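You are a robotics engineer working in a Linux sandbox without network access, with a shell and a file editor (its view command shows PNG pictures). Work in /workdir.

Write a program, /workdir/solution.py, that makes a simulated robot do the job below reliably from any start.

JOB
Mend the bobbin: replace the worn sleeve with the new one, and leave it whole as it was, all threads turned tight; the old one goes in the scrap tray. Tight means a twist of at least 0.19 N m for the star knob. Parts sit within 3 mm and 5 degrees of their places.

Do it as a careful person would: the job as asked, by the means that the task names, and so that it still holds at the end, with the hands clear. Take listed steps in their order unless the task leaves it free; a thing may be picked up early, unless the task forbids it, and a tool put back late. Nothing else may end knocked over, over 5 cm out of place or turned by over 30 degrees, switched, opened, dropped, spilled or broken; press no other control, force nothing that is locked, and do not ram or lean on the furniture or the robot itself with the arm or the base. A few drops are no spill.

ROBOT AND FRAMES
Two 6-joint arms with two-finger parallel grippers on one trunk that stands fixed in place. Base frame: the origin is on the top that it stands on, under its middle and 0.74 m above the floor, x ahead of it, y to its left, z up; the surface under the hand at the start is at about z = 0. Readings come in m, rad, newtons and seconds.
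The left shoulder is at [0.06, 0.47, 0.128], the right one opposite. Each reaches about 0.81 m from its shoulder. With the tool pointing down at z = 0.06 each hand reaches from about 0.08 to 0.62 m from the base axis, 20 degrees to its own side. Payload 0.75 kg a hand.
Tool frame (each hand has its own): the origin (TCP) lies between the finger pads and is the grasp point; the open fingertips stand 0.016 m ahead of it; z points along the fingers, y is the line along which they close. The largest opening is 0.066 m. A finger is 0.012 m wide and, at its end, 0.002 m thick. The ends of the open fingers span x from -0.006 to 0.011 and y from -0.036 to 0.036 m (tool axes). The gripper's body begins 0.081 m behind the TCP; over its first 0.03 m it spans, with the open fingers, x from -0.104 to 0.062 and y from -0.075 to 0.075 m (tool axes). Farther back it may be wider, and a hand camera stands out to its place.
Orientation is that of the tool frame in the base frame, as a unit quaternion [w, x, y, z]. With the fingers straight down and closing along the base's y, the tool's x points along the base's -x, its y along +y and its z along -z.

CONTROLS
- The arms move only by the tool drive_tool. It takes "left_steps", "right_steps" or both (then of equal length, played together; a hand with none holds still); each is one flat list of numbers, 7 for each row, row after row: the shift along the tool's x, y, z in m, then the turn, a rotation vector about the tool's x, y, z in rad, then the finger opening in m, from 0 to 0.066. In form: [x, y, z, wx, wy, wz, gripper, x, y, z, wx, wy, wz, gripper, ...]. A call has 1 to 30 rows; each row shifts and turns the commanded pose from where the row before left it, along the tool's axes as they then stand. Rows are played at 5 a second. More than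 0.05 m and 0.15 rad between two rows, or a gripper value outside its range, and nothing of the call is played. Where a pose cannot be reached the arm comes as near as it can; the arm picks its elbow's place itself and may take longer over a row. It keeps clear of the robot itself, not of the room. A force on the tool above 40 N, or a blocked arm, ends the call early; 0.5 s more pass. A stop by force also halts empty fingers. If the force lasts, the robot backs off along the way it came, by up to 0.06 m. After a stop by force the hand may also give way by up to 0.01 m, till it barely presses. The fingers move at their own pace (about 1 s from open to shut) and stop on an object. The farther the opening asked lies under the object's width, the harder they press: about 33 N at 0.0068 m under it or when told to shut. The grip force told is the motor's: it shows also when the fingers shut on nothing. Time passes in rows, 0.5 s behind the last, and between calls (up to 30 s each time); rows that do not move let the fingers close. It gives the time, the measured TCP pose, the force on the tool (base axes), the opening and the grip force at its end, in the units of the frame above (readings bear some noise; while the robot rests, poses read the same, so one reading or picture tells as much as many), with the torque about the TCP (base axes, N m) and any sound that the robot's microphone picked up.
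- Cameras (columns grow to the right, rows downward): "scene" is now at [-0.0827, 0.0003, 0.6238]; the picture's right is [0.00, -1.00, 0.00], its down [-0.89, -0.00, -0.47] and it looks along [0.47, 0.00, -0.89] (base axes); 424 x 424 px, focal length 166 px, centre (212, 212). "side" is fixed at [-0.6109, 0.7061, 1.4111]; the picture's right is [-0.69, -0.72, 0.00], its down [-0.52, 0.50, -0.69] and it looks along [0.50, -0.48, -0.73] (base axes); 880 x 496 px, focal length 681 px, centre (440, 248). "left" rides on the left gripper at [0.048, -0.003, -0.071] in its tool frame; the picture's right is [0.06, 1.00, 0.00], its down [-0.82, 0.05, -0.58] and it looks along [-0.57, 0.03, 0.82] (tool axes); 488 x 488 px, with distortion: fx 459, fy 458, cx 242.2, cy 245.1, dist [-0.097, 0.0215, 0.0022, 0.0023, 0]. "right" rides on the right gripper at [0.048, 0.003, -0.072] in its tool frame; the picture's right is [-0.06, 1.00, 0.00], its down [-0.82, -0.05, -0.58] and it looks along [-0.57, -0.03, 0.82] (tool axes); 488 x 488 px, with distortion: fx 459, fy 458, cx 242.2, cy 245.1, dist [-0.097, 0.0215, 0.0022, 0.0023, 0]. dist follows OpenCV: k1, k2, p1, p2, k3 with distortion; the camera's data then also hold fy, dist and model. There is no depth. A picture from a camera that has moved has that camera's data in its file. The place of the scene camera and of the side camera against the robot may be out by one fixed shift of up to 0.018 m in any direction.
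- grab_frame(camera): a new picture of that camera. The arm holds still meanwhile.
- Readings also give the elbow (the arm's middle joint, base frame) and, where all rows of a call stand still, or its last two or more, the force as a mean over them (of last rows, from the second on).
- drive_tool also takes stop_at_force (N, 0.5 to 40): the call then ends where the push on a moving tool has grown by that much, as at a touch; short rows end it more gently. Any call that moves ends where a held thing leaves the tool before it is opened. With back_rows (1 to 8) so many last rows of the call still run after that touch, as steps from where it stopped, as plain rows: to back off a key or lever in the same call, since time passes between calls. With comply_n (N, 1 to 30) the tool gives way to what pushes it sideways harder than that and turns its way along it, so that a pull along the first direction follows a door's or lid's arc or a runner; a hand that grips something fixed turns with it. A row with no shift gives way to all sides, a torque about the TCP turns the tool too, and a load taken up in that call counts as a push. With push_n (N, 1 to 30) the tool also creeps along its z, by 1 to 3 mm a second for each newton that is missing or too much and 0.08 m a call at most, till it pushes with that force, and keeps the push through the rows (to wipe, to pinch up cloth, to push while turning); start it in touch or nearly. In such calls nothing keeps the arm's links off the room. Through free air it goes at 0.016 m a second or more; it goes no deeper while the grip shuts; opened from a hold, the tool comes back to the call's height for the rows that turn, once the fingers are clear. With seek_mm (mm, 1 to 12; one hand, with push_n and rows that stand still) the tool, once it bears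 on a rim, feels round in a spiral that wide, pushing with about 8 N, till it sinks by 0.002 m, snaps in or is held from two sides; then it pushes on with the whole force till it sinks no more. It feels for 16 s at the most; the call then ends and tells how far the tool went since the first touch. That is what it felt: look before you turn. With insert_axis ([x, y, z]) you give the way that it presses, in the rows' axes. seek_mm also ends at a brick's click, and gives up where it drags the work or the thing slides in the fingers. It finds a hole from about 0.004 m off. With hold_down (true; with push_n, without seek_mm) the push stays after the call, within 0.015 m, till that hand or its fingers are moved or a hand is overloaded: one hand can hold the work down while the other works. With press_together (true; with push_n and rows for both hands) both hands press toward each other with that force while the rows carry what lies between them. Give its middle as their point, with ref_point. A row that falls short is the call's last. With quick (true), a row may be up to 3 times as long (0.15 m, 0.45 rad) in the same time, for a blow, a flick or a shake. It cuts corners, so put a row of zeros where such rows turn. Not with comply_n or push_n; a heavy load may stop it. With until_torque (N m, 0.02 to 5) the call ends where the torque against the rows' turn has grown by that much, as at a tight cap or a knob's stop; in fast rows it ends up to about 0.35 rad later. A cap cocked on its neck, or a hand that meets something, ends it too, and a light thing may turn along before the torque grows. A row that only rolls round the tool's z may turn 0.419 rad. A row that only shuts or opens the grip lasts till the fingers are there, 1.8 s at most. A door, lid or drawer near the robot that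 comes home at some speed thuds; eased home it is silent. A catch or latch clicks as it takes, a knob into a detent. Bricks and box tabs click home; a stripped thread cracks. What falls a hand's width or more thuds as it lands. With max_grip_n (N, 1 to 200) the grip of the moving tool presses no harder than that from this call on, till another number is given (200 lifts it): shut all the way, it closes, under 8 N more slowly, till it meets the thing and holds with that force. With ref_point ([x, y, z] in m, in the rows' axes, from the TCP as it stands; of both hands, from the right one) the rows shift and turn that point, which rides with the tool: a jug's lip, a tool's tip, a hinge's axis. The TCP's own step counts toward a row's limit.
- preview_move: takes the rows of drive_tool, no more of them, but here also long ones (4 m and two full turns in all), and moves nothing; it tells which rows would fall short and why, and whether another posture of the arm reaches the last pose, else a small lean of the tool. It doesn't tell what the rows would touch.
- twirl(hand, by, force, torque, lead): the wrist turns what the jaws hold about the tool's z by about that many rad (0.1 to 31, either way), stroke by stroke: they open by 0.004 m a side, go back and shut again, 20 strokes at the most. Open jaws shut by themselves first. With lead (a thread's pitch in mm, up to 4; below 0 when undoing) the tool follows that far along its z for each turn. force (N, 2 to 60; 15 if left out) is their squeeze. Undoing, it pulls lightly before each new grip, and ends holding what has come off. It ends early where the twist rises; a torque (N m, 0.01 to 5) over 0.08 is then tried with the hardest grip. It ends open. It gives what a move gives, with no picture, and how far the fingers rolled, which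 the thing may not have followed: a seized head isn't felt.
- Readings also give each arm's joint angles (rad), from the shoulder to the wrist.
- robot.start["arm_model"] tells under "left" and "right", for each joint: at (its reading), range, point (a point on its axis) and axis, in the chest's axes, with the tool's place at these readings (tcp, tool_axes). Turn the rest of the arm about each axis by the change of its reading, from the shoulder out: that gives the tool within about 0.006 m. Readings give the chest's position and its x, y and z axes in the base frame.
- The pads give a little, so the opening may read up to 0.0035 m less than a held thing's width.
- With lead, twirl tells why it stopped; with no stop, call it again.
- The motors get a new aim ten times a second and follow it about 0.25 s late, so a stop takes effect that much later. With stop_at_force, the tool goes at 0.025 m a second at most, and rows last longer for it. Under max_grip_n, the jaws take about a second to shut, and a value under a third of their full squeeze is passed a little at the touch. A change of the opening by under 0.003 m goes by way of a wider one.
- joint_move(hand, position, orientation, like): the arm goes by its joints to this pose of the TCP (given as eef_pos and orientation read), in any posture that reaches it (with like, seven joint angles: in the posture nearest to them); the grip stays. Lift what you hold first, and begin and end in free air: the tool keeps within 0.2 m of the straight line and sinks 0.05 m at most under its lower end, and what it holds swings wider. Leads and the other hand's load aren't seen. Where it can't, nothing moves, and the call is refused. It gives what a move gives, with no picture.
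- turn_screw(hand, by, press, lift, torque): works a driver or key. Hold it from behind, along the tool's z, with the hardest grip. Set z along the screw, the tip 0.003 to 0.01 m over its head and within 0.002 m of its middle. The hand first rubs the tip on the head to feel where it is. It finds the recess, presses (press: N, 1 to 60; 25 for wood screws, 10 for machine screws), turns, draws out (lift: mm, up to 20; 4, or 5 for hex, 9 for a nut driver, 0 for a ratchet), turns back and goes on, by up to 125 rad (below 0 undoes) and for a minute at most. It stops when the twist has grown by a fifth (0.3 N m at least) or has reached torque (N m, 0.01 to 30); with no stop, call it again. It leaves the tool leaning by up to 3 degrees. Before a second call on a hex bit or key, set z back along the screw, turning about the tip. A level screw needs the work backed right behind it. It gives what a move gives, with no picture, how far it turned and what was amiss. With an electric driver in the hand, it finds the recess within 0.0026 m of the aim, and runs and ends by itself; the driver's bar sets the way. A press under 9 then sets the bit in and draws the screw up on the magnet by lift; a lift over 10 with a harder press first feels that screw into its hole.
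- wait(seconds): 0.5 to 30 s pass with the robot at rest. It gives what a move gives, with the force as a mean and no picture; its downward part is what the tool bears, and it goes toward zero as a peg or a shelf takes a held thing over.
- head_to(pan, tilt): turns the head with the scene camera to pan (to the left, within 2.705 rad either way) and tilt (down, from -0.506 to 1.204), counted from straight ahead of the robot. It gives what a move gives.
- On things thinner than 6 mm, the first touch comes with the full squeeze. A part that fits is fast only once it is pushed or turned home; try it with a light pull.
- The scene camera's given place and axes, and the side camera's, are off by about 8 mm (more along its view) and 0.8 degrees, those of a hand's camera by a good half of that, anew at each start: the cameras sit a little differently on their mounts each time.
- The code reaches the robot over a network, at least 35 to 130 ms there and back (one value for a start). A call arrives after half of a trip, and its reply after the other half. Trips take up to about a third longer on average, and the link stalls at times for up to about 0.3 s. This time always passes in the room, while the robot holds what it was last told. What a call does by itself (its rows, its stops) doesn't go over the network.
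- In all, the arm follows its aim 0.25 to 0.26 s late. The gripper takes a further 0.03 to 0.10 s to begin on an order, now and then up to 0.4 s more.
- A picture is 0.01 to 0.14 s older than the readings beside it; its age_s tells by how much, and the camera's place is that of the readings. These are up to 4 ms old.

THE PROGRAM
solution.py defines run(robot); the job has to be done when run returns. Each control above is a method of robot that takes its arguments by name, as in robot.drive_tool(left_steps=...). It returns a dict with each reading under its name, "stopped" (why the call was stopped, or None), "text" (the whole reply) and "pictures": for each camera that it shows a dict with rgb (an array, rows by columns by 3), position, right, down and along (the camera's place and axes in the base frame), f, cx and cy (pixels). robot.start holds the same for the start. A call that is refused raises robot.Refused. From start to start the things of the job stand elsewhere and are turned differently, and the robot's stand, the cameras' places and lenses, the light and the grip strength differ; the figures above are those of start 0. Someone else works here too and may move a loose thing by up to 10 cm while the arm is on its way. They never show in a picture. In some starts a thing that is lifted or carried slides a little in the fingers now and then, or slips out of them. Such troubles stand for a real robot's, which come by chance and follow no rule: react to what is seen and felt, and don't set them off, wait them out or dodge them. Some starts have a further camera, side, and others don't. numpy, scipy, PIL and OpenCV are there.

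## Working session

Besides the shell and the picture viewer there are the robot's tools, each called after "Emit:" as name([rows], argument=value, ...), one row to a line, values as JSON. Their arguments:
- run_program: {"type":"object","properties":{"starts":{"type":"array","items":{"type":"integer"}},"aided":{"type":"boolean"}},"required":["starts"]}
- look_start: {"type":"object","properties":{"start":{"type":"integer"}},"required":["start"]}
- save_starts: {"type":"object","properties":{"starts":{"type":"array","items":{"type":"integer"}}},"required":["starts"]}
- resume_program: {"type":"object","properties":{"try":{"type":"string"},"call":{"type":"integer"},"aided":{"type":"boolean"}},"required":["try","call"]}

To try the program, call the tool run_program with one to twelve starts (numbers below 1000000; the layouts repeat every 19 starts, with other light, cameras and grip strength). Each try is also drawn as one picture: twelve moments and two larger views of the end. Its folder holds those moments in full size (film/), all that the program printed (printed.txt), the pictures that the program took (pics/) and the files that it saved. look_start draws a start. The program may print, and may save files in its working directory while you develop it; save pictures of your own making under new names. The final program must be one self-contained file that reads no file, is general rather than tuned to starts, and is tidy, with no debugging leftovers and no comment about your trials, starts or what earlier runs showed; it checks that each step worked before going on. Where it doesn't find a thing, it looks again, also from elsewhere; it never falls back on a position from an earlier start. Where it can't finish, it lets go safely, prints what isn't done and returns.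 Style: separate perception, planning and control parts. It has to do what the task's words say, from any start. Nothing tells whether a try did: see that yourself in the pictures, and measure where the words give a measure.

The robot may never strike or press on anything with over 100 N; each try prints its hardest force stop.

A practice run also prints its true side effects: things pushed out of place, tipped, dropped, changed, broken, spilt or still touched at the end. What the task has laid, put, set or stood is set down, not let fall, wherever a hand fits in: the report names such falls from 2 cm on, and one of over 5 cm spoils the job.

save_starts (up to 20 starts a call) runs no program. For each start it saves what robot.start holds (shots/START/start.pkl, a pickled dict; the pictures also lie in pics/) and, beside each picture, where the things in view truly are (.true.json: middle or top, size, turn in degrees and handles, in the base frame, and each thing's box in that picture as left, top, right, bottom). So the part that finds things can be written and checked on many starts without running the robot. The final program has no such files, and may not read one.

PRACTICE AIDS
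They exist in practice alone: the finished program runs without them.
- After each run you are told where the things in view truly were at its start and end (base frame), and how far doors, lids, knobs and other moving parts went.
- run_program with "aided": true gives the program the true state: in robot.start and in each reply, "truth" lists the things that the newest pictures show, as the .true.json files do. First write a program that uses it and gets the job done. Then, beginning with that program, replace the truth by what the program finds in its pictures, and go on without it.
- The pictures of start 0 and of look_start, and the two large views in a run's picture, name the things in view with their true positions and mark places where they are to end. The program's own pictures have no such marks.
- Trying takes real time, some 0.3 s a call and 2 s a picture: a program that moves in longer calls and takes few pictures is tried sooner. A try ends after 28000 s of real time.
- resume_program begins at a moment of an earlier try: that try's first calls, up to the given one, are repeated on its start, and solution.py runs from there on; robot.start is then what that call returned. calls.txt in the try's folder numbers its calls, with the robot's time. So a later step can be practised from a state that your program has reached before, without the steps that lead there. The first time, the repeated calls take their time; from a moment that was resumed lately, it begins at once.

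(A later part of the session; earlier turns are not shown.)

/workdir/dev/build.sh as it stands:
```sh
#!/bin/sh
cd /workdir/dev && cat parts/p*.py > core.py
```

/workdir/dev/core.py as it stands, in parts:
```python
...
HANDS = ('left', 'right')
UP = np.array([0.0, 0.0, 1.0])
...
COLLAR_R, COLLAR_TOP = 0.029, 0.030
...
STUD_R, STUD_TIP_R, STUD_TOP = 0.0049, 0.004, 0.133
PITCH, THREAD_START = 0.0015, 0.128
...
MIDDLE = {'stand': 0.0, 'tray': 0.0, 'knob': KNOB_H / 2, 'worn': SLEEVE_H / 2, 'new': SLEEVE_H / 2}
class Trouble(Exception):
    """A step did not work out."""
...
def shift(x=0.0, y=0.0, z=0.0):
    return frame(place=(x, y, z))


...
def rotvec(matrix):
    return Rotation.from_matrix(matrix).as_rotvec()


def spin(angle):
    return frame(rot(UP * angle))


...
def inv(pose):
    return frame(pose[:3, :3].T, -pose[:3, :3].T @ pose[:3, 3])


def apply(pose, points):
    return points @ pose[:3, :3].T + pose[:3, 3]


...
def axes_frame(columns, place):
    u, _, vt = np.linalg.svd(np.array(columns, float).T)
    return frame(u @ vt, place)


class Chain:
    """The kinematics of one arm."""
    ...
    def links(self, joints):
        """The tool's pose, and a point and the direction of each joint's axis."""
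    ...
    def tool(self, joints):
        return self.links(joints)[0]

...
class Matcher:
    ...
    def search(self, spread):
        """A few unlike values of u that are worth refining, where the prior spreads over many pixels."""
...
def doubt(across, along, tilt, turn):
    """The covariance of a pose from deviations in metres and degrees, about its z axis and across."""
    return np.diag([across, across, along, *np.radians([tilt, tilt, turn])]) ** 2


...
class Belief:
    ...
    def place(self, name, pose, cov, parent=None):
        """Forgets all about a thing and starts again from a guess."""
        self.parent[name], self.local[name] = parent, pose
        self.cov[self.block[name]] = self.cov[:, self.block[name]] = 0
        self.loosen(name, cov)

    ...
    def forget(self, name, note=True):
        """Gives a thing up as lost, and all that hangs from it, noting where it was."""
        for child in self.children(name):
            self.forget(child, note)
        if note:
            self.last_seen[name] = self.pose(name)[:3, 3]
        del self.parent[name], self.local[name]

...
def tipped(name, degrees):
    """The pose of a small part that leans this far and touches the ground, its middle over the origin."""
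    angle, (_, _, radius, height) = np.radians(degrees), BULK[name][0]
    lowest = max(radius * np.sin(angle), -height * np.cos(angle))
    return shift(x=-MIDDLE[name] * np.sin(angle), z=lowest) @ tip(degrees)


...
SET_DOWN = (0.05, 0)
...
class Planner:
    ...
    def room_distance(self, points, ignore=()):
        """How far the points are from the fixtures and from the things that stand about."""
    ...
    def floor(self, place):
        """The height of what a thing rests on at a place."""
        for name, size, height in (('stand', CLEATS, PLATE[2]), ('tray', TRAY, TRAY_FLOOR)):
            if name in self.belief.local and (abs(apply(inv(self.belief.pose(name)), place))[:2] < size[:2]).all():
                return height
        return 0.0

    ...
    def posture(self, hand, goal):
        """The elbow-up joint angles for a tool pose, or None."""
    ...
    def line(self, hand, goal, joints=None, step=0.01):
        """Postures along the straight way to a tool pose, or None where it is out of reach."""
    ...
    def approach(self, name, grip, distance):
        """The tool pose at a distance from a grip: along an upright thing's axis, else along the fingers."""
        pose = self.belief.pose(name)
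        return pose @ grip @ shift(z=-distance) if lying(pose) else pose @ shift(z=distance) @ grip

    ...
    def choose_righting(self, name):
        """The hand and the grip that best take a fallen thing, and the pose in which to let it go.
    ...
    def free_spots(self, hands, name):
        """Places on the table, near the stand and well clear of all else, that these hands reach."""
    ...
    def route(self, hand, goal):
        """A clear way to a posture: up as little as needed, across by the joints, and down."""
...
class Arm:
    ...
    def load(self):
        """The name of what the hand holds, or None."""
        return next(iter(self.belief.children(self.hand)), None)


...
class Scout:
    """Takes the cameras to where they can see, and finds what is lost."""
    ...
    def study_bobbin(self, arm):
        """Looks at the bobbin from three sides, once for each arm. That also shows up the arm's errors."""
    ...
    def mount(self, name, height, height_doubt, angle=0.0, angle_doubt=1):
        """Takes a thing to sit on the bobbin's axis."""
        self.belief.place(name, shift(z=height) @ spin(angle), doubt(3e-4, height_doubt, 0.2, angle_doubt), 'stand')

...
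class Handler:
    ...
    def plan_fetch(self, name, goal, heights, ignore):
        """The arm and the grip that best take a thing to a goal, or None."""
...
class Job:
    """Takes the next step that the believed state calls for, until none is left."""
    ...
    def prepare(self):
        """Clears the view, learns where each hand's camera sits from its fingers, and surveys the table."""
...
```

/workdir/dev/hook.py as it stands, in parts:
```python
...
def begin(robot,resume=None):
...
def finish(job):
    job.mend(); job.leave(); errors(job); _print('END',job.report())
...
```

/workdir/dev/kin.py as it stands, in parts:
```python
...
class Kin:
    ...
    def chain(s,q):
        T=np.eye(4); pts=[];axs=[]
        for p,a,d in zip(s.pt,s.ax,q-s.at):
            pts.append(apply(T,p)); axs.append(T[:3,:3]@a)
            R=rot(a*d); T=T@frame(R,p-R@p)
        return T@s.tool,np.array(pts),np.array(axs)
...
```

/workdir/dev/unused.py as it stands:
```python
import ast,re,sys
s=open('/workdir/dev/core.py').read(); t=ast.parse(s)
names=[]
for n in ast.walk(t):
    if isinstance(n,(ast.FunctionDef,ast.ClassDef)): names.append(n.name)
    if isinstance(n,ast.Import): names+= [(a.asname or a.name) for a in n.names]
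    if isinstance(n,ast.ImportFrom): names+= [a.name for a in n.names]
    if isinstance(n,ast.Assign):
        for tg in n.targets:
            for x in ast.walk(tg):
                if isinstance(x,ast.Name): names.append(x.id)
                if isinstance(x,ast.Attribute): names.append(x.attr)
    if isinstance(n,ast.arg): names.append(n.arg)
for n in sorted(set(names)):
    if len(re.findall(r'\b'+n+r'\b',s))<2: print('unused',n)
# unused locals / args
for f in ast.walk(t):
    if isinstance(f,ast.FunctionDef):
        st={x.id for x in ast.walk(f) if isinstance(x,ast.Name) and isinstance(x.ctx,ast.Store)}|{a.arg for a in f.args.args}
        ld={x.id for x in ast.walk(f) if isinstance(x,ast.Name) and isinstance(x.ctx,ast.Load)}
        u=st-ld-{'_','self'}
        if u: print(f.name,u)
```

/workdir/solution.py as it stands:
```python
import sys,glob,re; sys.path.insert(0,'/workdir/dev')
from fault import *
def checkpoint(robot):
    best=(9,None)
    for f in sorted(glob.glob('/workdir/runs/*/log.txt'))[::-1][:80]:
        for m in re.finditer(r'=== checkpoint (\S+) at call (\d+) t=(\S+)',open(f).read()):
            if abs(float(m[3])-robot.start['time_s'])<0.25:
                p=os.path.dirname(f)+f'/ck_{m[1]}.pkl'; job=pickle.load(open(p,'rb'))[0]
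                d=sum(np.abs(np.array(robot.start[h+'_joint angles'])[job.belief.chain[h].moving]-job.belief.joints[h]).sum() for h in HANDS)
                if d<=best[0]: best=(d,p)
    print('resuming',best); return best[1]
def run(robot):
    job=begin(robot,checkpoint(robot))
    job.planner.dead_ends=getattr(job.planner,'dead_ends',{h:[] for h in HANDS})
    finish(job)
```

Emit:
resume_program(try="041_start53", call=107, aided=true)

```text
start 53: the program ran to its end; ended at 351 s after 55 calls; force stops 0; side effects: none; picture: runs/050_start53/film.png
truly, at the start (base frame, m): new sleeve middle [0.368, -0.192, 0.044], turned 102.0 degrees; star knob middle [0.215, -0.03, 0.135], turned -90.0 degrees; worn sleeve middle [0.215, -0.03, 0.074], turned -90.0 degrees; drum scrap top [0.215, 0.2, 0.004], turned -87.0 degrees; bobbin stand middle [0.215, -0.03, 0.067], turned -90.0 degrees; scrap tray middle [0.215, 0.2, 0.018], turned -87.0 degrees; leaflet middle [0.555, -0.394, 0.133], turned -89.0 degrees
truly, at the end (base frame, m): new sleeve middle [0.368, -0.192, 0.044], turned 102.0 degrees; star knob middle [0.069, -0.066, 0.023], turned -60.0 degrees; worn sleeve middle [0.214, -0.03, 0.074], turned -90.0 degrees; drum scrap top [0.215, 0.2, 0.004], turned -87.0 degrees; leaflet middle [0.555, -0.394, 0.133], turned -89.0 degrees; scrap tray middle [0.215, 0.2, 0.018], turned -87.0 degrees
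resuming (np.float64(0.007627418685522511), '/workdir/runs/041_start53/ck_02_stand_the_star_knob_up.pkl')
[call 113 t=267.4] Could not stand the star knob up this time: the right hand was stopped: it can go no farther
[call 127 t=303.9] Could not stand the star knob up this time: the left hand was stopped: it can go no farther
[call 132 t=312.4] Could not stand the star knob up this time: no hand can stand the star knob up
[call 136 t=316.3] Could not stand the star knob up this time: no hand can stand the star knob up
[call 140 t=320.3] Could not stand the star knob up this time: no hand can stand the star knob up
[call 144 t=324.3] Could not stand the star knob up this time: no hand can stand the star knob up
[call 148 t=328.3] Could not stand the star knob up this time: no hand can stand the star knob up
[call 152 t=332.2] Could not stand the star knob up this time: no hand can stand the star knob up
[call 156 t=336.2] Could not stand the star knob up this time: no hand can stand the star knob up
[call 162 t=351.2] END Not done: stand the star knob up, scrap the worn sleeve, fit the new sleeve, put the star knob back, tighten the star knob.
```

```bash
cd /workdir; cat > dev/body2.py <<'E'
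import sys,re,pickle; sys.path.insert(0,'/workdir/dev')
from core import *
def preview(robot,job,hand,poses,width=0.066):
    arm=job.arms[hand]; ch=arm.chain; pl=job.planner
    j=pl.posture(hand,poses[0]); path=pl.route(hand,j); path=path[::len(path)//17+1]+[j]
    path+=pl.line(hand,poses[1],j,0.008) or []
    T=[ch.tool(arm.command)]+[ch.tool(q) for q in path]; rows=[]
    for a,b in zip(T,T[1:]):
        s=inv(a)@b; rows+=[*map(float,s[:3,3]),*map(float,rotvec(s[:3,:3])),width]
    r=robot.preview_move(**{hand+'_steps':rows}); m=re.search(r'\(row (\d+):',r['text'])
    return None if not m else T[int(m[1])-1]
def run(robot):
    job=Job(robot); job.prepare(); rng=np.random.default_rng(int(abs(robot.start['right_eef_pos'][0])*1e4)); b=job.belief; pl=job.planner
    for h in HANDS: b.error[h]=np.zeros(6)
    for n in ('knob','worn','new'): b.forget(n)
    res=[]
    while len(res)<70:
        name=rng.choice(['knob','new']); lie=rng.random()<0.4; trunk=rng.random()<0.65
        if trunk: r=rng.uniform(0.082,0.125); a=rng.uniform(-1.5,1.5); c=np.zeros(3)
        else: s=rng.choice([-1,1]); r=rng.uniform(0.135,0.19); a=-s*rng.uniform(0.2,1.5); c=b.chain['left' if s>0 else 'right'].shoulder*[1,1,0]
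        p=c+r*np.array([np.cos(a),np.sin(a),0])
        pose=shift(*p)@spin(rng.uniform(0,6.28))@tipped(name,(105 if name=='knob' else 90)*lie)
        b.place(name,pose,doubt(1e-3,1e-3,1,1))
        ends=apply(pose,np.outer([0.2,1,1.8],UP*MIDDLE[name]))
        if pl.room_distance(ends,(name,)).min()<0.03 or pl.floor(p)>0: b.forget(name); continue
        pl.dead_ends={h:[] for h in HANDS}; out='limit'
        for k in range(8):
            try:
                if lie: hand,grip,_=pl.choose_righting(name)
                else:
                    plan=job.handler.plan_fetch(name,b.pose('stand'),(STUD_TOP+0.03,THREAD_START if name=='knob' else COLLAR_TOP),('stand',))
                    if plan is None: plan=next(filter(None,(job.handler.plan_fetch(name,spot,SET_DOWN,()) for spot in pl.free_spots(HANDS,name)[:3])),None)
                    if plan is None: raise Trouble('no grip')
                    hand,grip=plan[0].hand,plan[1]
                end=preview(robot,job,hand,[pl.approach(name,grip,0.075),pl.approach(name,grip,-0.002)])
            except Trouble as e: out='none:'+str(e)[:14]; break
            if end is None: out='ok'; break
            pl.dead_ends[hand].append(end)
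        res.append((bool(trunk),bool(lie),str(name),round(r*1e3),k,out)); b.forget(name)
    for key in sorted({x[:3] for x in res}): print('trunk,lie,name',key,' '.join(f'{x[3]}:{x[4]}{"" if x[5]=="ok" else "X" if "way" not in x[5] and "hand" not in x[5][5:] or "no hand" in x[5] else "W"}' for x in sorted(res) if x[:3]==key))
E
cp dev/body2.py solution.py
```

```text
(no output)
```

Emit:
run_program(starts=[0,2,3], aided=true)

```text
start 0: the program ran to its end; ended at 115 s after 90 calls; force stops 0; side effects: none; picture: runs/051_start0/film.png
truly, at the start (base frame, m): new sleeve middle [0.248, -0.271, 0.044], turned -35.0 degrees; star knob middle [0.215, -0.03, 0.135], turned -90.0 degrees; worn sleeve middle [0.215, -0.03, 0.074], turned -90.0 degrees; drum scrap top [0.215, 0.2, 0.004], turned -87.0 degrees; bobbin stand middle [0.215, -0.03, 0.067], turned -90.0 degrees; scrap tray middle [0.215, 0.2, 0.018], turned -87.0 degrees; leaflet middle [0.548, -0.406, 0.133], turned -87.0 degrees
truly, at the end (base frame, m): new sleeve middle [0.248, -0.271, 0.044], turned -35.0 degrees; star knob middle [0.215, -0.03, 0.135], turned -90.0 degrees; worn sleeve middle [0.215, -0.03, 0.074], turned -90.0 degrees; drum scrap top [0.215, 0.2, 0.004], turned -87.0 degrees; leaflet middle [0.548, -0.406, 0.133], turned -87.0 degrees; scrap tray middle [0.215, 0.2, 0.018], turned -87.0 degrees
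trunk,lie,name (False, False, 'knob') 137:0 153:0 155:0 160:0 168:0 181:0
trunk,lie,name (False, False, 'new') 148:0 159:0 167:0 179:0 182:0
trunk,lie,name (False, True, 'knob') 143:0 147:0 181:0 189:0
trunk,lie,name (False, True, 'new') 142:0 151:0 176:0 178:0 179:0 183:0 184:0
trunk,lie,name (True, False, 'knob') 83:0 88:0 88:0 88:0 89:0 90:0 90:0 97:0 98:0 101:0 107:0 108:0 122:0 123:0
trunk,lie,name (True, False, 'new') 83:0 84:0 85:0 86:0 87:0 89:0 89:0 92:0 94:0 99:0 104:0 106:0 108:0 112:0 124:0 125:0
trunk,lie,name (True, True, 'knob') 88:0 92:2X 96:0X 98:2X 101:0 104:0 106:0 111:0
trunk,lie,name (True, True, 'new') 85:3 94:0 97:0 100:0 105:0 111:0 115:0 115:0 116:0 117:0

start 2: the program ran to its end; ended at 115 s after 92 calls; force stops 0; side effects: none; picture: runs/051_start2/film.png
truly, at the start (base frame, m): new sleeve middle [0.162, -0.132, 0.044], turned -165.0 degrees; star knob middle [0.265, -0.03, 0.135], turned -90.0 degrees; worn sleeve middle [0.265, -0.03, 0.074], turned -90.0 degrees; drum scrap top [0.265, 0.2, 0.004], turned -87.0 degrees; bobbin stand middle [0.265, -0.03, 0.067], turned -90.0 degrees; scrap tray middle [0.265, 0.2, 0.018], turned -87.0 degrees; leaflet middle [0.414, -0.406, 0.133], turned -81.0 degrees
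truly, at the end (base frame, m): new sleeve middle [0.162, -0.132, 0.044], turned -165.0 degrees; star knob middle [0.265, -0.03, 0.135], turned -90.0 degrees; worn sleeve middle [0.265, -0.03, 0.074], turned -90.0 degrees; drum scrap top [0.265, 0.2, 0.004], turned -87.0 degrees; leaflet middle [0.414, -0.406, 0.133], turned -81.0 degrees; scrap tray middle [0.265, 0.2, 0.018], turned -87.0 degrees
trunk,lie,name (False, False, 'knob') 140:2X 141:2 150:0 155:0 156:0 159:0 167:0 167:0 169:0 172:0 172:0 178:0 183:0 187:0 188:0
trunk,lie,name (False, False, 'new') 139:0 147:0 148:0 168:0 181:0 186:0
trunk,lie,name (False, True, 'knob') 148:0 169:0 179:0X 181:0 184:0
trunk,lie,name (False, True, 'new') 143:0 155:0 172:0 172:0 175:0 181:0 182:0
trunk,lie,name (True, False, 'knob') 86:0 86:0 88:0 88:0 96:0 97:0 97:0 98:0 103:0 110:0 116:0 122:0
trunk,lie,name (True, False, 'new') 85:0 86:0 86:0 90:0 95:0 98:0 102:0 105:0 105:0 107:0 110:0 111:0 112:0 116:0 117:0
trunk,lie,name (True, True, 'knob') 89:2X 96:0 98:0 100:2 102:0 104:0 116:0
trunk,lie,name (True, True, 'new') 82:0 93:0 123:0

start 3: the program ran to its end; ended at 111 s after 87 calls; force stops 0; side effects: none; picture: runs/051_start3/film.png
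truly, at the start (base frame, m): new sleeve middle [0.2, -0.256, 0.044], turned 153.0 degrees; star knob middle [0.165, -0.08, 0.135], turned -90.0 degrees; worn sleeve middle [0.165, -0.08, 0.074], turned -90.0 degrees; drum scrap top [0.165, 0.15, 0.004], turned -87.0 degrees; leaflet middle [0.431, -0.399, 0.133], turned -88.0 degrees; bobbin stand middle [0.165, -0.08, 0.067], turned -90.0 degrees; leaflet middle [0.409, 0.83, 0.133], turned -90.0 degrees
truly, at the end (base frame, m): new sleeve middle [0.2, -0.256, 0.044], turned 153.0 degrees; star knob middle [0.165, -0.08, 0.135], turned -90.0 degrees; worn sleeve middle [0.165, -0.08, 0.074], turned -90.0 degrees; drum scrap top [0.165, 0.15, 0.004], turned -87.0 degrees; leaflet middle [0.431, -0.399, 0.133], turned -88.0 degrees
trunk,lie,name (False, False, 'knob') 136:2X 138:3X 141:0 146:0 147:0 148:0 149:0 153:0 155:0 165:0 169:0 170:0 178:0 187:0
trunk,lie,name (False, False, 'new') 139:0 142:0 149:0 155:0 159:0 161:0 162:0 166:0 172:0 173:0 174:0 177:0 188:0
trunk,lie,name (False, True, 'knob') 137:2X 155:0 156:0X 168:1 179:0
trunk,lie,name (False, True, 'new') 139:0 141:0 144:0 151:0 152:0 158:0 172:0 175:0 180:0 186:0
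trunk,lie,name (True, False, 'knob') 82:0 83:0X 83:0 84:0X 89:0 91:0 95:0 100:0 110:0 111:0 112:0 119:0
trunk,lie,name (True, False, 'new') 84:0 84:0 89:0 93:0 94:0 95:0 99:0 101:0 104:0 105:0 107:0 114:0 123:0
trunk,lie,name (True, True, 'knob') 117:0
trunk,lie,name (True, True, 'new') 93:0 120:0
```

```bash
cd /workdir; cat > dev/res3.py <<'E'
import sys; sys.path.insert(0,'/workdir/dev')
from fault import *
def run(robot):
    robot.start['pictures']={c:robot.grab_frame(camera=c)['pictures'][c] for c in ('scene','left','right')}
    _suppose=Scout.suppose; _spot=Scout.spot
    def suppose(self,name,pose,spread):
        _suppose(self,name,pose,spread)
        if name=='stand':
            self.belief.forget('worn',False); self.belief.forget('knob',False); self.mount('new',COLLAR_TOP,3e-4)
    Scout.suppose=suppose; Scout.spot=lambda s,v,n: n!='new' and _spot(s,v,n)
    job=begin(robot); job.prepare(); b=job.belief
    b.place('worn',b.pose('tray')@shift(z=TRAY_FLOOR),doubt(.004,.001,1,1)); b.last_seen['knob']=np.array([.085,-.094,0])
    job.scout.study_bobbin(job.arms['right'])
    finish(job)
E
cp dev/res3.py solution.py
```

```text
(no output)
```

Emit:
resume_program(try="044_start112", call=212, aided=true)

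```text
start 112: the program crashed; ended at 487 s after 5 calls; force stops 0; side effects: none; picture: runs/052_start112/film.png
truly, at the start (base frame, m): new sleeve middle [0.138, -0.171, 0.044], turned -14.0 degrees; star knob middle [0.215, -0.03, 0.135], turned -90.0 degrees; worn sleeve middle [0.215, -0.03, 0.074], turned -90.0 degrees; drum scrap top [0.215, 0.2, 0.004], turned -87.0 degrees; leaflet middle [0.411, -0.323, 0.133], turned -87.0 degrees; scrap tray middle [0.215, 0.2, 0.018], turned -87.0 degrees; bobbin stand middle [0.215, -0.03, 0.067], turned -90.0 degrees
truly, at the end (base frame, m): new sleeve middle [0.215, -0.029, 0.074], turned -83.0 degrees; star knob middle [0.094, -0.039, 0.016], turned 100.0 degrees; worn sleeve middle [0.221, 0.206, 0.048], turned -120.0 degrees; drum scrap top [0.215, 0.2, 0.004], turned -87.0 degrees; bobbin stand middle [0.216, -0.03, 0.067], turned -90.0 degrees; scrap tray middle [0.215, 0.2, 0.018], turned -87.0 degrees; leaflet middle [0.411, -0.323, 0.133], turned -87.0 degrees
Traceback (most recent call last):
  File "solution.py", line 11, in run
    job=begin(robot); job.prepare(); b=job.belief
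                      ~~~~~~~~~~~^^
  File "/workdir/dev/core.py", line 1854, in prepare
    arm.park()
    ~~~~~~~~^^
  File "/workdir/dev/hook.py", line 117, in w
    r=fn(self,*a,**k)
  File "/workdir/dev/core.py", line 1317, in park
    self.travel(goal)
    ~~~~~~~~~~~^^^^^^
  File "/workdir/dev/hook.py", line 117, in w
    r=fn(self,*a,**k)
  File "/workdir/dev/core.py", line 1305, in travel
    self.expect_free(self.follow(self.planner.route(self.hand, joints)))
    ~~~~~~~~~~~~~~~~^^^^^^^^^^^^^^^^^^^^^^^^^^^^^^^^^^^^^^^^^^^^^^^^^^^^
  File "/workdir/dev/core.py", line 1321, in expect_free
    raise Trouble(f'the {self.hand} hand was stopped: {stopped}')
core.Trouble: the left hand was stopped: it can go no farther
```

```bash
cd /workdir; cut -c1-330 runs/052_start112/log.txt | head -20; python3 - <<'E'
import pickle,numpy as np
s=pickle.load(open('/workdir/runs/052_start112/start_copy.pkl','rb'))
for h in ('left','right'): print(h,s['arm_model'][h]['at'],s[h+'_joint angles'],s['arm_model'][h]['tcp'],s[h+'_eef_pos'])
E
```

```text
[1] t=484.9 left rows 7 sum [ -0.4  -0.4 -47. ] roll 0.00 g 0.066  -> [0.2612, 0.4686, 0.3793] j7 0.079 F [-2.6, -0.6, -6.0] T [-0.05, -0.26, -0.02] op 0.0654 0.0 
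      lead [883.0, 715.8, -595.7, 0.0, -53.0, 805.2] moved [-883.0, -637.9, 316.1, -0.0, 261.7, -805.2] sense [0, 1, -1, 0, 1, 0] bias [0.0, 0.0, 0.0, 0.0, 0.0, 0.0]
--> park 
--> travel [0.26  0.47  0.328]
[2] t=487.3 left rows 30 sum [ 28.3 313.7 -23. ] roll -0.00 g 0.066  -> [0.2791, 0.619, 0.4221] j7 -0.492 F [-3.6, -3.8, -8.4] T [0.2, -0.18, 0.07] op 0.0654 0.0 
      >> left hand out of reach, approached as far as the arm can: row 9 (row 9: joint 5 at its end (1 is at the shoulder); short by 0.009 m and 0.0 rad)
      lead [58.0, 51.0, -55.0, 0.0, -59.0, 58.5] moved [-660.8, 285.3, -429.0, 90.4, 136.4, -574.0] sense [-1, -1, 1, 0, -1, -1] bias [60.0, 60.0, -60.0, 0.0, -56.0, 60.0]
left [0.89099, 0.22201, 0.0, 1.13865, 0.0, 1.79594, 0.88645] [0.003, -0.478, 0.0, 1.669, 0.002, 1.904, 0.077] [0.3207, 0.1476, 0.1424] [0.2631, 0.4693, 0.3334]
right [0.87546, 0.14102, 0.0, 1.15733, -0.00052, 1.85773, 0.87057] [1.534, 0.038, 0.0, 1.634, -0.065, 1.443, 2.965] [0.3082, -0.1728, 0.1697] [0.0864, -0.0963, 0.1955]
```

```bash
cd /workdir; python3 - <<'E'
s=open('dev/res3.py').read()
s=s.replace("    _suppose=Scout","""    st=robot.start; chest=inv(axes_frame(st['chest axes'],st['chest position']))
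    for h in HANDS:
        ch=Chain(st,h); q=np.array(st[h+'_joint angles']); T,P,A=ch.links(q[ch.moving]); m=st['arm_model'][h]
        pts,axs=np.array(m['point']),np.array(m['axis']); pts[ch.moving]=apply(chest,P); axs[ch.moving]=A@chest[:3,:3].T; T=chest@T
        m.update(at=q.tolist(),point=pts.tolist(),axis=axs.tolist(),tcp=T[:3,3].tolist(),tool_axes=T[:3,:3].T.tolist())
    _suppose=Scout""",1)
open('dev/res3.py','w').write(s)
E
cp dev/res3.py solution.py
```

```text
(no output)
```

Emit:
resume_program(try="044_start112", call=212, aided=true)

```text
start 112: the program ran to its end; ended at 932 s after 194 calls; force stops 0; side effects: none; picture: runs/053_start112/film.png
truly, at the start (base frame, m): new sleeve middle [0.138, -0.171, 0.044], turned -14.0 degrees; star knob middle [0.215, -0.03, 0.135], turned -90.0 degrees; worn sleeve middle [0.215, -0.03, 0.074], turned -90.0 degrees; drum scrap top [0.215, 0.2, 0.004], turned -87.0 degrees; leaflet middle [0.411, -0.323, 0.133], turned -87.0 degrees; scrap tray middle [0.215, 0.2, 0.018], turned -87.0 degrees; bobbin stand middle [0.215, -0.03, 0.067], turned -90.0 degrees
truly, at the end (base frame, m): new sleeve middle [0.216, -0.029, 0.074], turned -83.0 degrees; star knob middle [0.216, -0.029, 0.135], turned -167.0 degrees; worn sleeve middle [0.221, 0.206, 0.048], turned -120.0 degrees; drum scrap top [0.215, 0.2, 0.004], turned -87.0 degrees; leaflet middle [0.411, -0.323, 0.133], turned -87.0 degrees; scrap tray middle [0.215, 0.2, 0.018], turned -87.0 degrees
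[call 37 t=603.8] Could not put the star knob back this time: the right hand was stopped: it can go no farther
[call 191 t=931.8] END The bobbin is mended.
```

```bash
cd /workdir; bash dev/build.sh; cp -r dev/parts dev/parts_v8; cp dev/core.py solution.py; awk 'length>120' solution.py; python3 dev/unused.py; wc -l solution.py
```

```text
1991 solution.py
```

Emit:
run_program(starts=[124,125,126,127,128,129,130,131,132,133,134,135])

```text
start 124: the program ran to its end; ended at 722 s after 362 calls; force stops 0; side effects: none; picture: runs/054_start124/film.png
truly, at the start (base frame, m): new sleeve middle [0.151, -0.173, 0.044], turned 24.0 degrees; star knob middle [0.215, -0.03, 0.135], turned -90.0 degrees; worn sleeve middle [0.215, -0.03, 0.074], turned -90.0 degrees; drum scrap top [0.215, 0.2, 0.004], turned -87.0 degrees; scrap tray middle [0.215, 0.2, 0.018], turned -87.0 degrees; leaflet middle [0.434, -0.336, 0.133], turned -78.0 degrees; bobbin stand middle [0.215, -0.03, 0.067], turned -90.0 degrees
truly, at the end (base frame, m): new sleeve middle [0.215, -0.029, 0.074], turned -17.0 degrees; star knob middle [0.215, -0.029, 0.135], turned -22.0 degrees; worn sleeve middle [0.221, 0.205, 0.048], turned -60.0 degrees; drum scrap top [0.215, 0.2, 0.004], turned -87.0 degrees; leaflet middle [0.434, -0.336, 0.133], turned -78.0 degrees; scrap tray middle [0.215, 0.2, 0.018], turned -87.0 degrees
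The bobbin is mended.

start 125: the program ran to its end; ended at 660 s after 344 calls; force stops 0; side effects: none; picture: runs/054_start125/film.png
truly, at the start (base frame, m): new sleeve middle [0.254, -0.41, 0.044], turned 130.0 degrees; star knob middle [0.265, -0.08, 0.135], turned -90.0 degrees; worn sleeve middle [0.265, -0.08, 0.074], turned -90.0 degrees; drum scrap top [0.265, 0.15, 0.004], turned -87.0 degrees; leaflet middle [0.546, -0.404, 0.133], turned -84.0 degrees; bobbin stand middle [0.265, -0.08, 0.067], turned -90.0 degrees; leaflet middle [0.509, 0.83, 0.133], turned -90.0 degrees; scrap tray middle [0.265, 0.15, 0.018], turned -87.0 degrees
truly, at the end (base frame, m): new sleeve middle [0.265, -0.079, 0.074], turned 81.0 degrees; star knob middle [0.265, -0.079, 0.135], turned 53.0 degrees; worn sleeve middle [0.264, 0.153, 0.048], turned -70.0 degrees; drum scrap top [0.265, 0.15, 0.004], turned -87.0 degrees; leaflet middle [0.546, -0.404, 0.133], turned -84.0 degrees
The bobbin is mended.

start 126: the program ran to its end; ended at 638 s after 334 calls; force stops 0; side effects: none; picture: runs/054_start126/film.png
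truly, at the start (base frame, m): new sleeve middle [0.266, -0.363, 0.044], turned -160.0 degrees; star knob middle [0.215, -0.13, 0.135], turned -90.0 degrees; worn sleeve middle [0.215, -0.13, 0.074], turned -90.0 degrees; drum scrap top [0.215, 0.1, 0.004], turned -87.0 degrees; leaflet middle [0.486, -0.447, 0.133], turned -109.0 degrees; bobbin stand middle [0.215, -0.13, 0.067], turned -90.0 degrees; leaflet middle [0.459, 0.78, 0.133], turned -90.0 degrees
truly, at the end (base frame, m): new sleeve middle [0.215, -0.129, 0.074], turned -130.0 degrees; star knob middle [0.216, -0.129, 0.135], turned -51.0 degrees; worn sleeve middle [0.208, 0.102, 0.048], turned -129.0 degrees; drum scrap top [0.215, 0.1, 0.004], turned -87.0 degrees; leaflet middle [0.486, -0.447, 0.133], turned -109.0 degrees; leaflet middle [0.459, 0.78, 0.133], turned -90.0 degrees
Could not put the star knob back this time: the star knob is not where it was
The bobbin is mended.

start 127: the program ran to its end; ended at 715 s after 355 calls; force stops 0; side effects: none; picture: runs/054_start127/film.png
truly, at the start (base frame, m): new sleeve middle [0.109, -0.222, 0.044], turned 58.0 degrees; star knob middle [0.165, 0.02, 0.135], turned -90.0 degrees; worn sleeve middle [0.165, 0.02, 0.074], turned -90.0 degrees; drum scrap top [0.165, 0.25, 0.004], turned -87.0 degrees; bobbin stand middle [0.165, 0.02, 0.067], turned -90.0 degrees; scrap tray middle [0.165, 0.25, 0.018], turned -87.0 degrees; leaflet middle [0.337, -0.335, 0.133], turned -84.0 degrees
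truly, at the end (base frame, m): new sleeve middle [0.164, 0.021, 0.074], turned 79.0 degrees; star knob middle [0.164, 0.021, 0.135], turned 123.0 degrees; worn sleeve middle [0.17, 0.256, 0.048], turned -110.0 degrees; drum scrap top [0.165, 0.25, 0.004], turned -87.0 degrees; leaflet middle [0.337, -0.335, 0.133], turned -84.0 degrees; scrap tray middle [0.165, 0.25, 0.018], turned -87.0 degrees
Could not fit the new sleeve this time: the new sleeve is not where it was
The bobbin is mended.

start 128: the program ran to its end; ended at 648 s after 338 calls; force stops 0; side effects: none; picture: runs/054_start128/film.png
truly, at the start (base frame, m): new sleeve middle [0.066, -0.152, 0.044], turned 100.0 degrees; star knob middle [0.215, -0.13, 0.135], turned -90.0 degrees; worn sleeve middle [0.215, -0.13, 0.074], turned -90.0 degrees; drum scrap top [0.215, 0.1, 0.004], turned -87.0 degrees; leaflet middle [0.421, -0.419, 0.133], turned -85.0 degrees; leaflet middle [0.459, 0.78, 0.133], turned -90.0 degrees; bobbin stand middle [0.215, -0.13, 0.067], turned -90.0 degrees
truly, at the end (base frame, m): new sleeve middle [0.215, -0.129, 0.074], turned 92.0 degrees; star knob middle [0.215, -0.13, 0.135], turned -1.0 degrees; worn sleeve middle [0.218, 0.107, 0.048], turned -31.0 degrees; drum scrap top [0.215, 0.1, 0.004], turned -87.0 degrees; leaflet middle [0.421, -0.419, 0.133], turned -85.0 degrees; leaflet middle [0.459, 0.78, 0.133], turned -90.0 degrees
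The bobbin is mended.

start 129: the program ran to its end; ended at 681 s after 350 calls; force stops 0; side effects: none; picture: runs/054_start129/film.png
truly, at the start (base frame, m): new sleeve middle [0.368, -0.192, 0.044], turned 102.0 degrees; star knob middle [0.215, -0.03, 0.135], turned -90.0 degrees; worn sleeve middle [0.215, -0.03, 0.074], turned -90.0 degrees; drum scrap top [0.215, 0.2, 0.004], turned -87.0 degrees; bobbin stand middle [0.215, -0.03, 0.067], turned -90.0 degrees; scrap tray middle [0.215, 0.2, 0.018], turned -87.0 degrees
truly, at the end (base frame, m): new sleeve middle [0.214, -0.029, 0.074], turned -10.0 degrees; star knob middle [0.215, -0.029, 0.135], turned 38.0 degrees; worn sleeve middle [0.217, 0.204, 0.048], turned -130.0 degrees; drum scrap top [0.215, 0.2, 0.004], turned -87.0 degrees; leaflet middle [0.555, -0.394, 0.133], turned -89.0 degrees; scrap tray middle [0.215, 0.2, 0.018], turned -87.0 degrees
The bobbin is mended.

start 130: the program ran to its end; ended at 671 s after 348 calls; force stops 0; side effects: none; picture: runs/054_start130/film.png
truly, at the start (base frame, m): new sleeve middle [0.209, -0.24, 0.044], turned -27.0 degrees; star knob middle [0.215, -0.03, 0.135], turned -90.0 degrees; worn sleeve middle [0.215, -0.03, 0.074], turned -90.0 degrees; drum scrap top [0.215, 0.2, 0.004], turned -87.0 degrees; bobbin stand middle [0.215, -0.03, 0.067], turned -90.0 degrees; scrap tray middle [0.215, 0.2, 0.018], turned -87.0 degrees; leaflet middle [0.519, -0.373, 0.133], turned -75.0 degrees
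truly, at the end (base frame, m): new sleeve middle [0.214, -0.029, 0.074], turned -98.0 degrees; star knob middle [0.214, -0.03, 0.135], turned 128.0 degrees; worn sleeve middle [0.223, 0.205, 0.048], turned -115.0 degrees; drum scrap top [0.215, 0.2, 0.004], turned -87.0 degrees; leaflet middle [0.519, -0.373, 0.133], turned -75.0 degrees; scrap tray middle [0.215, 0.2, 0.018], turned -87.0 degrees
The bobbin is mended.

start 131: the program ran to its end; ended at 681 s after 360 calls; force stops 0; side effects: none; picture: runs/054_start131/film.png
truly, at the start (base frame, m): new sleeve middle [0.138, -0.171, 0.044], turned -14.0 degrees; star knob middle [0.215, -0.03, 0.135], turned -90.0 degrees; worn sleeve middle [0.215, -0.03, 0.074], turned -90.0 degrees; drum scrap top [0.215, 0.2, 0.004], turned -87.0 degrees; leaflet middle [0.411, -0.323, 0.133], turned -87.0 degrees; bobbin stand middle [0.215, -0.03, 0.067], turned -90.0 degrees; scrap tray middle [0.215, 0.2, 0.018], turned -87.0 degrees
truly, at the end (base frame, m): new sleeve middle [0.214, -0.029, 0.074], turned -75.0 degrees; star knob middle [0.214, -0.029, 0.135], turned -177.0 degrees; worn sleeve middle [0.222, 0.205, 0.048], turned -130.0 degrees; drum scrap top [0.215, 0.2, 0.004], turned -87.0 degrees; leaflet middle [0.411, -0.323, 0.133], turned -87.0 degrees; scrap tray middle [0.215, 0.2, 0.018], turned -87.0 degrees
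The bobbin is mended.

start 132: the program ran to its end; ended at 729 s after 376 calls; force stops 0; side effects: none; picture: runs/054_start132/film.png
truly, at the start (base frame, m): new sleeve middle [0.11, -0.229, 0.044], turned -115.0 degrees; star knob middle [0.265, -0.08, 0.135], turned -90.0 degrees; worn sleeve middle [0.265, -0.08, 0.074], turned -90.0 degrees; drum scrap top [0.265, 0.15, 0.004], turned -87.0 degrees; bobbin stand middle [0.265, -0.08, 0.067], turned -90.0 degrees; scrap tray middle [0.265, 0.15, 0.018], turned -87.0 degrees; leaflet middle [0.474, -0.44, 0.133], turned -74.0 degrees
truly, at the end (base frame, m): new sleeve middle [0.266, -0.079, 0.074], turned -46.0 degrees; star knob middle [0.266, -0.079, 0.135], turned -170.0 degrees; worn sleeve middle [0.269, 0.155, 0.048], turned -79.0 degrees; drum scrap top [0.265, 0.15, 0.004], turned -87.0 degrees; leaflet middle [0.474, -0.44, 0.133], turned -74.0 degrees
Could not put the star knob back this time: the right hand was stopped: stopped in row 17 (right hand): the held thing left the tool; the commanded pose is now the measured one
The bobbin is mended.

start 133: the program ran to its end; ended at 683 s after 332 calls; force stops 0; side effects: none; picture: runs/054_start133/film.png
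truly, at the start (base frame, m): new sleeve middle [0.248, -0.271, 0.044], turned -35.0 degrees; star knob middle [0.215, -0.03, 0.135], turned -90.0 degrees; worn sleeve middle [0.215, -0.03, 0.074], turned -90.0 degrees; drum scrap top [0.215, 0.2, 0.004], turned -87.0 degrees; bobbin stand middle [0.215, -0.03, 0.067], turned -90.0 degrees; scrap tray middle [0.215, 0.2, 0.018], turned -87.0 degrees; leaflet middle [0.548, -0.406, 0.133], turned -87.0 degrees
truly, at the end (base frame, m): new sleeve middle [0.214, -0.031, 0.074], turned -107.0 degrees; star knob middle [0.214, -0.031, 0.135], turned 39.0 degrees; worn sleeve middle [0.223, 0.202, 0.048], turned -129.0 degrees; drum scrap top [0.215, 0.2, 0.004], turned -87.0 degrees; leaflet middle [0.548, -0.406, 0.133], turned -87.0 degrees; scrap tray middle [0.215, 0.2, 0.018], turned -87.0 degrees
The bobbin is mended.

start 134: the program ran to its end; ended at 680 s after 352 calls; force stops 0; side effects: none; picture: runs/054_start134/film.png
truly, at the start (base frame, m): new sleeve middle [0.103, -0.019, 0.044], turned -13.0 degrees; star knob middle [0.265, 0.02, 0.135], turned -90.0 degrees; worn sleeve middle [0.265, 0.02, 0.074], turned -90.0 degrees; drum scrap top [0.265, 0.25, 0.004], turned -87.0 degrees; bobbin stand middle [0.265, 0.02, 0.067], turned -90.0 degrees; scrap tray middle [0.265, 0.25, 0.018], turned -87.0 degrees; leaflet middle [0.371, -0.333, 0.133], turned -90.0 degrees
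truly, at the end (base frame, m): new sleeve middle [0.264, 0.021, 0.074], turned -111.0 degrees; star knob middle [0.264, 0.021, 0.135], turned 102.0 degrees; worn sleeve middle [0.267, 0.255, 0.048], turned -59.0 degrees; drum scrap top [0.265, 0.25, 0.004], turned -87.0 degrees; leaflet middle [0.371, -0.333, 0.133], turned -90.0 degrees; scrap tray middle [0.265, 0.25, 0.018], turned -87.0 degrees
The bobbin is mended.

start 135: the program ran to its end; ended at 348 s after 163 calls; force stops 0; side effects: none; picture: runs/054_start135/film.png
truly, at the start (base frame, m): new sleeve middle [0.162, -0.132, 0.044], turned -165.0 degrees; star knob middle [0.265, -0.03, 0.135], turned -90.0 degrees; worn sleeve middle [0.265, -0.03, 0.074], turned -90.0 degrees; drum scrap top [0.265, 0.2, 0.004], turned -87.0 degrees; bobbin stand middle [0.265, -0.03, 0.067], turned -90.0 degrees; scrap tray middle [0.265, 0.2, 0.018], turned -87.0 degrees; leaflet middle [0.414, -0.406, 0.133], turned -81.0 degrees
truly, at the end (base frame, m): new sleeve middle [0.162, -0.132, 0.044], turned -165.0 degrees; star knob middle [0.324, -0.201, 0.024], turned 135.0 degrees; worn sleeve middle [0.265, -0.03, 0.074], turned -90.0 degrees; drum scrap top [0.265, 0.2, 0.004], turned -87.0 degrees; leaflet middle [0.414, -0.41, 0.133], turned -81.0 degrees; scrap tray middle [0.265, 0.2, 0.018], turned -87.0 degrees
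Could not put the star knob aside this time: the right hand was stopped: stopped in row 9 (right hand): the held thing left the tool; the commanded pose is now the measured one
Could not stand the star knob up this time: no hand can stand the star knob up
Could not stand the star knob up this time: no hand can stand the star knob up
Could not stand the star knob up this time: no hand can stand the star knob up
Could not stand the star knob up this time: no hand can stand the star knob up
Could not stand the star knob up this time: no hand can stand the star knob up
Could not stand the star knob up this time: no hand can stand the star knob up
Could not stand the star knob up this time: no hand can stand the star knob up
Could not stand the star knob up this time: no hand can stand the star knob up
Could not stand the star knob up this time: no hand can stand the star knob up
Not done: stand the star knob up, scrap the worn sleeve, fit the new sleeve, put the star knob back, tighten the star knob.
```

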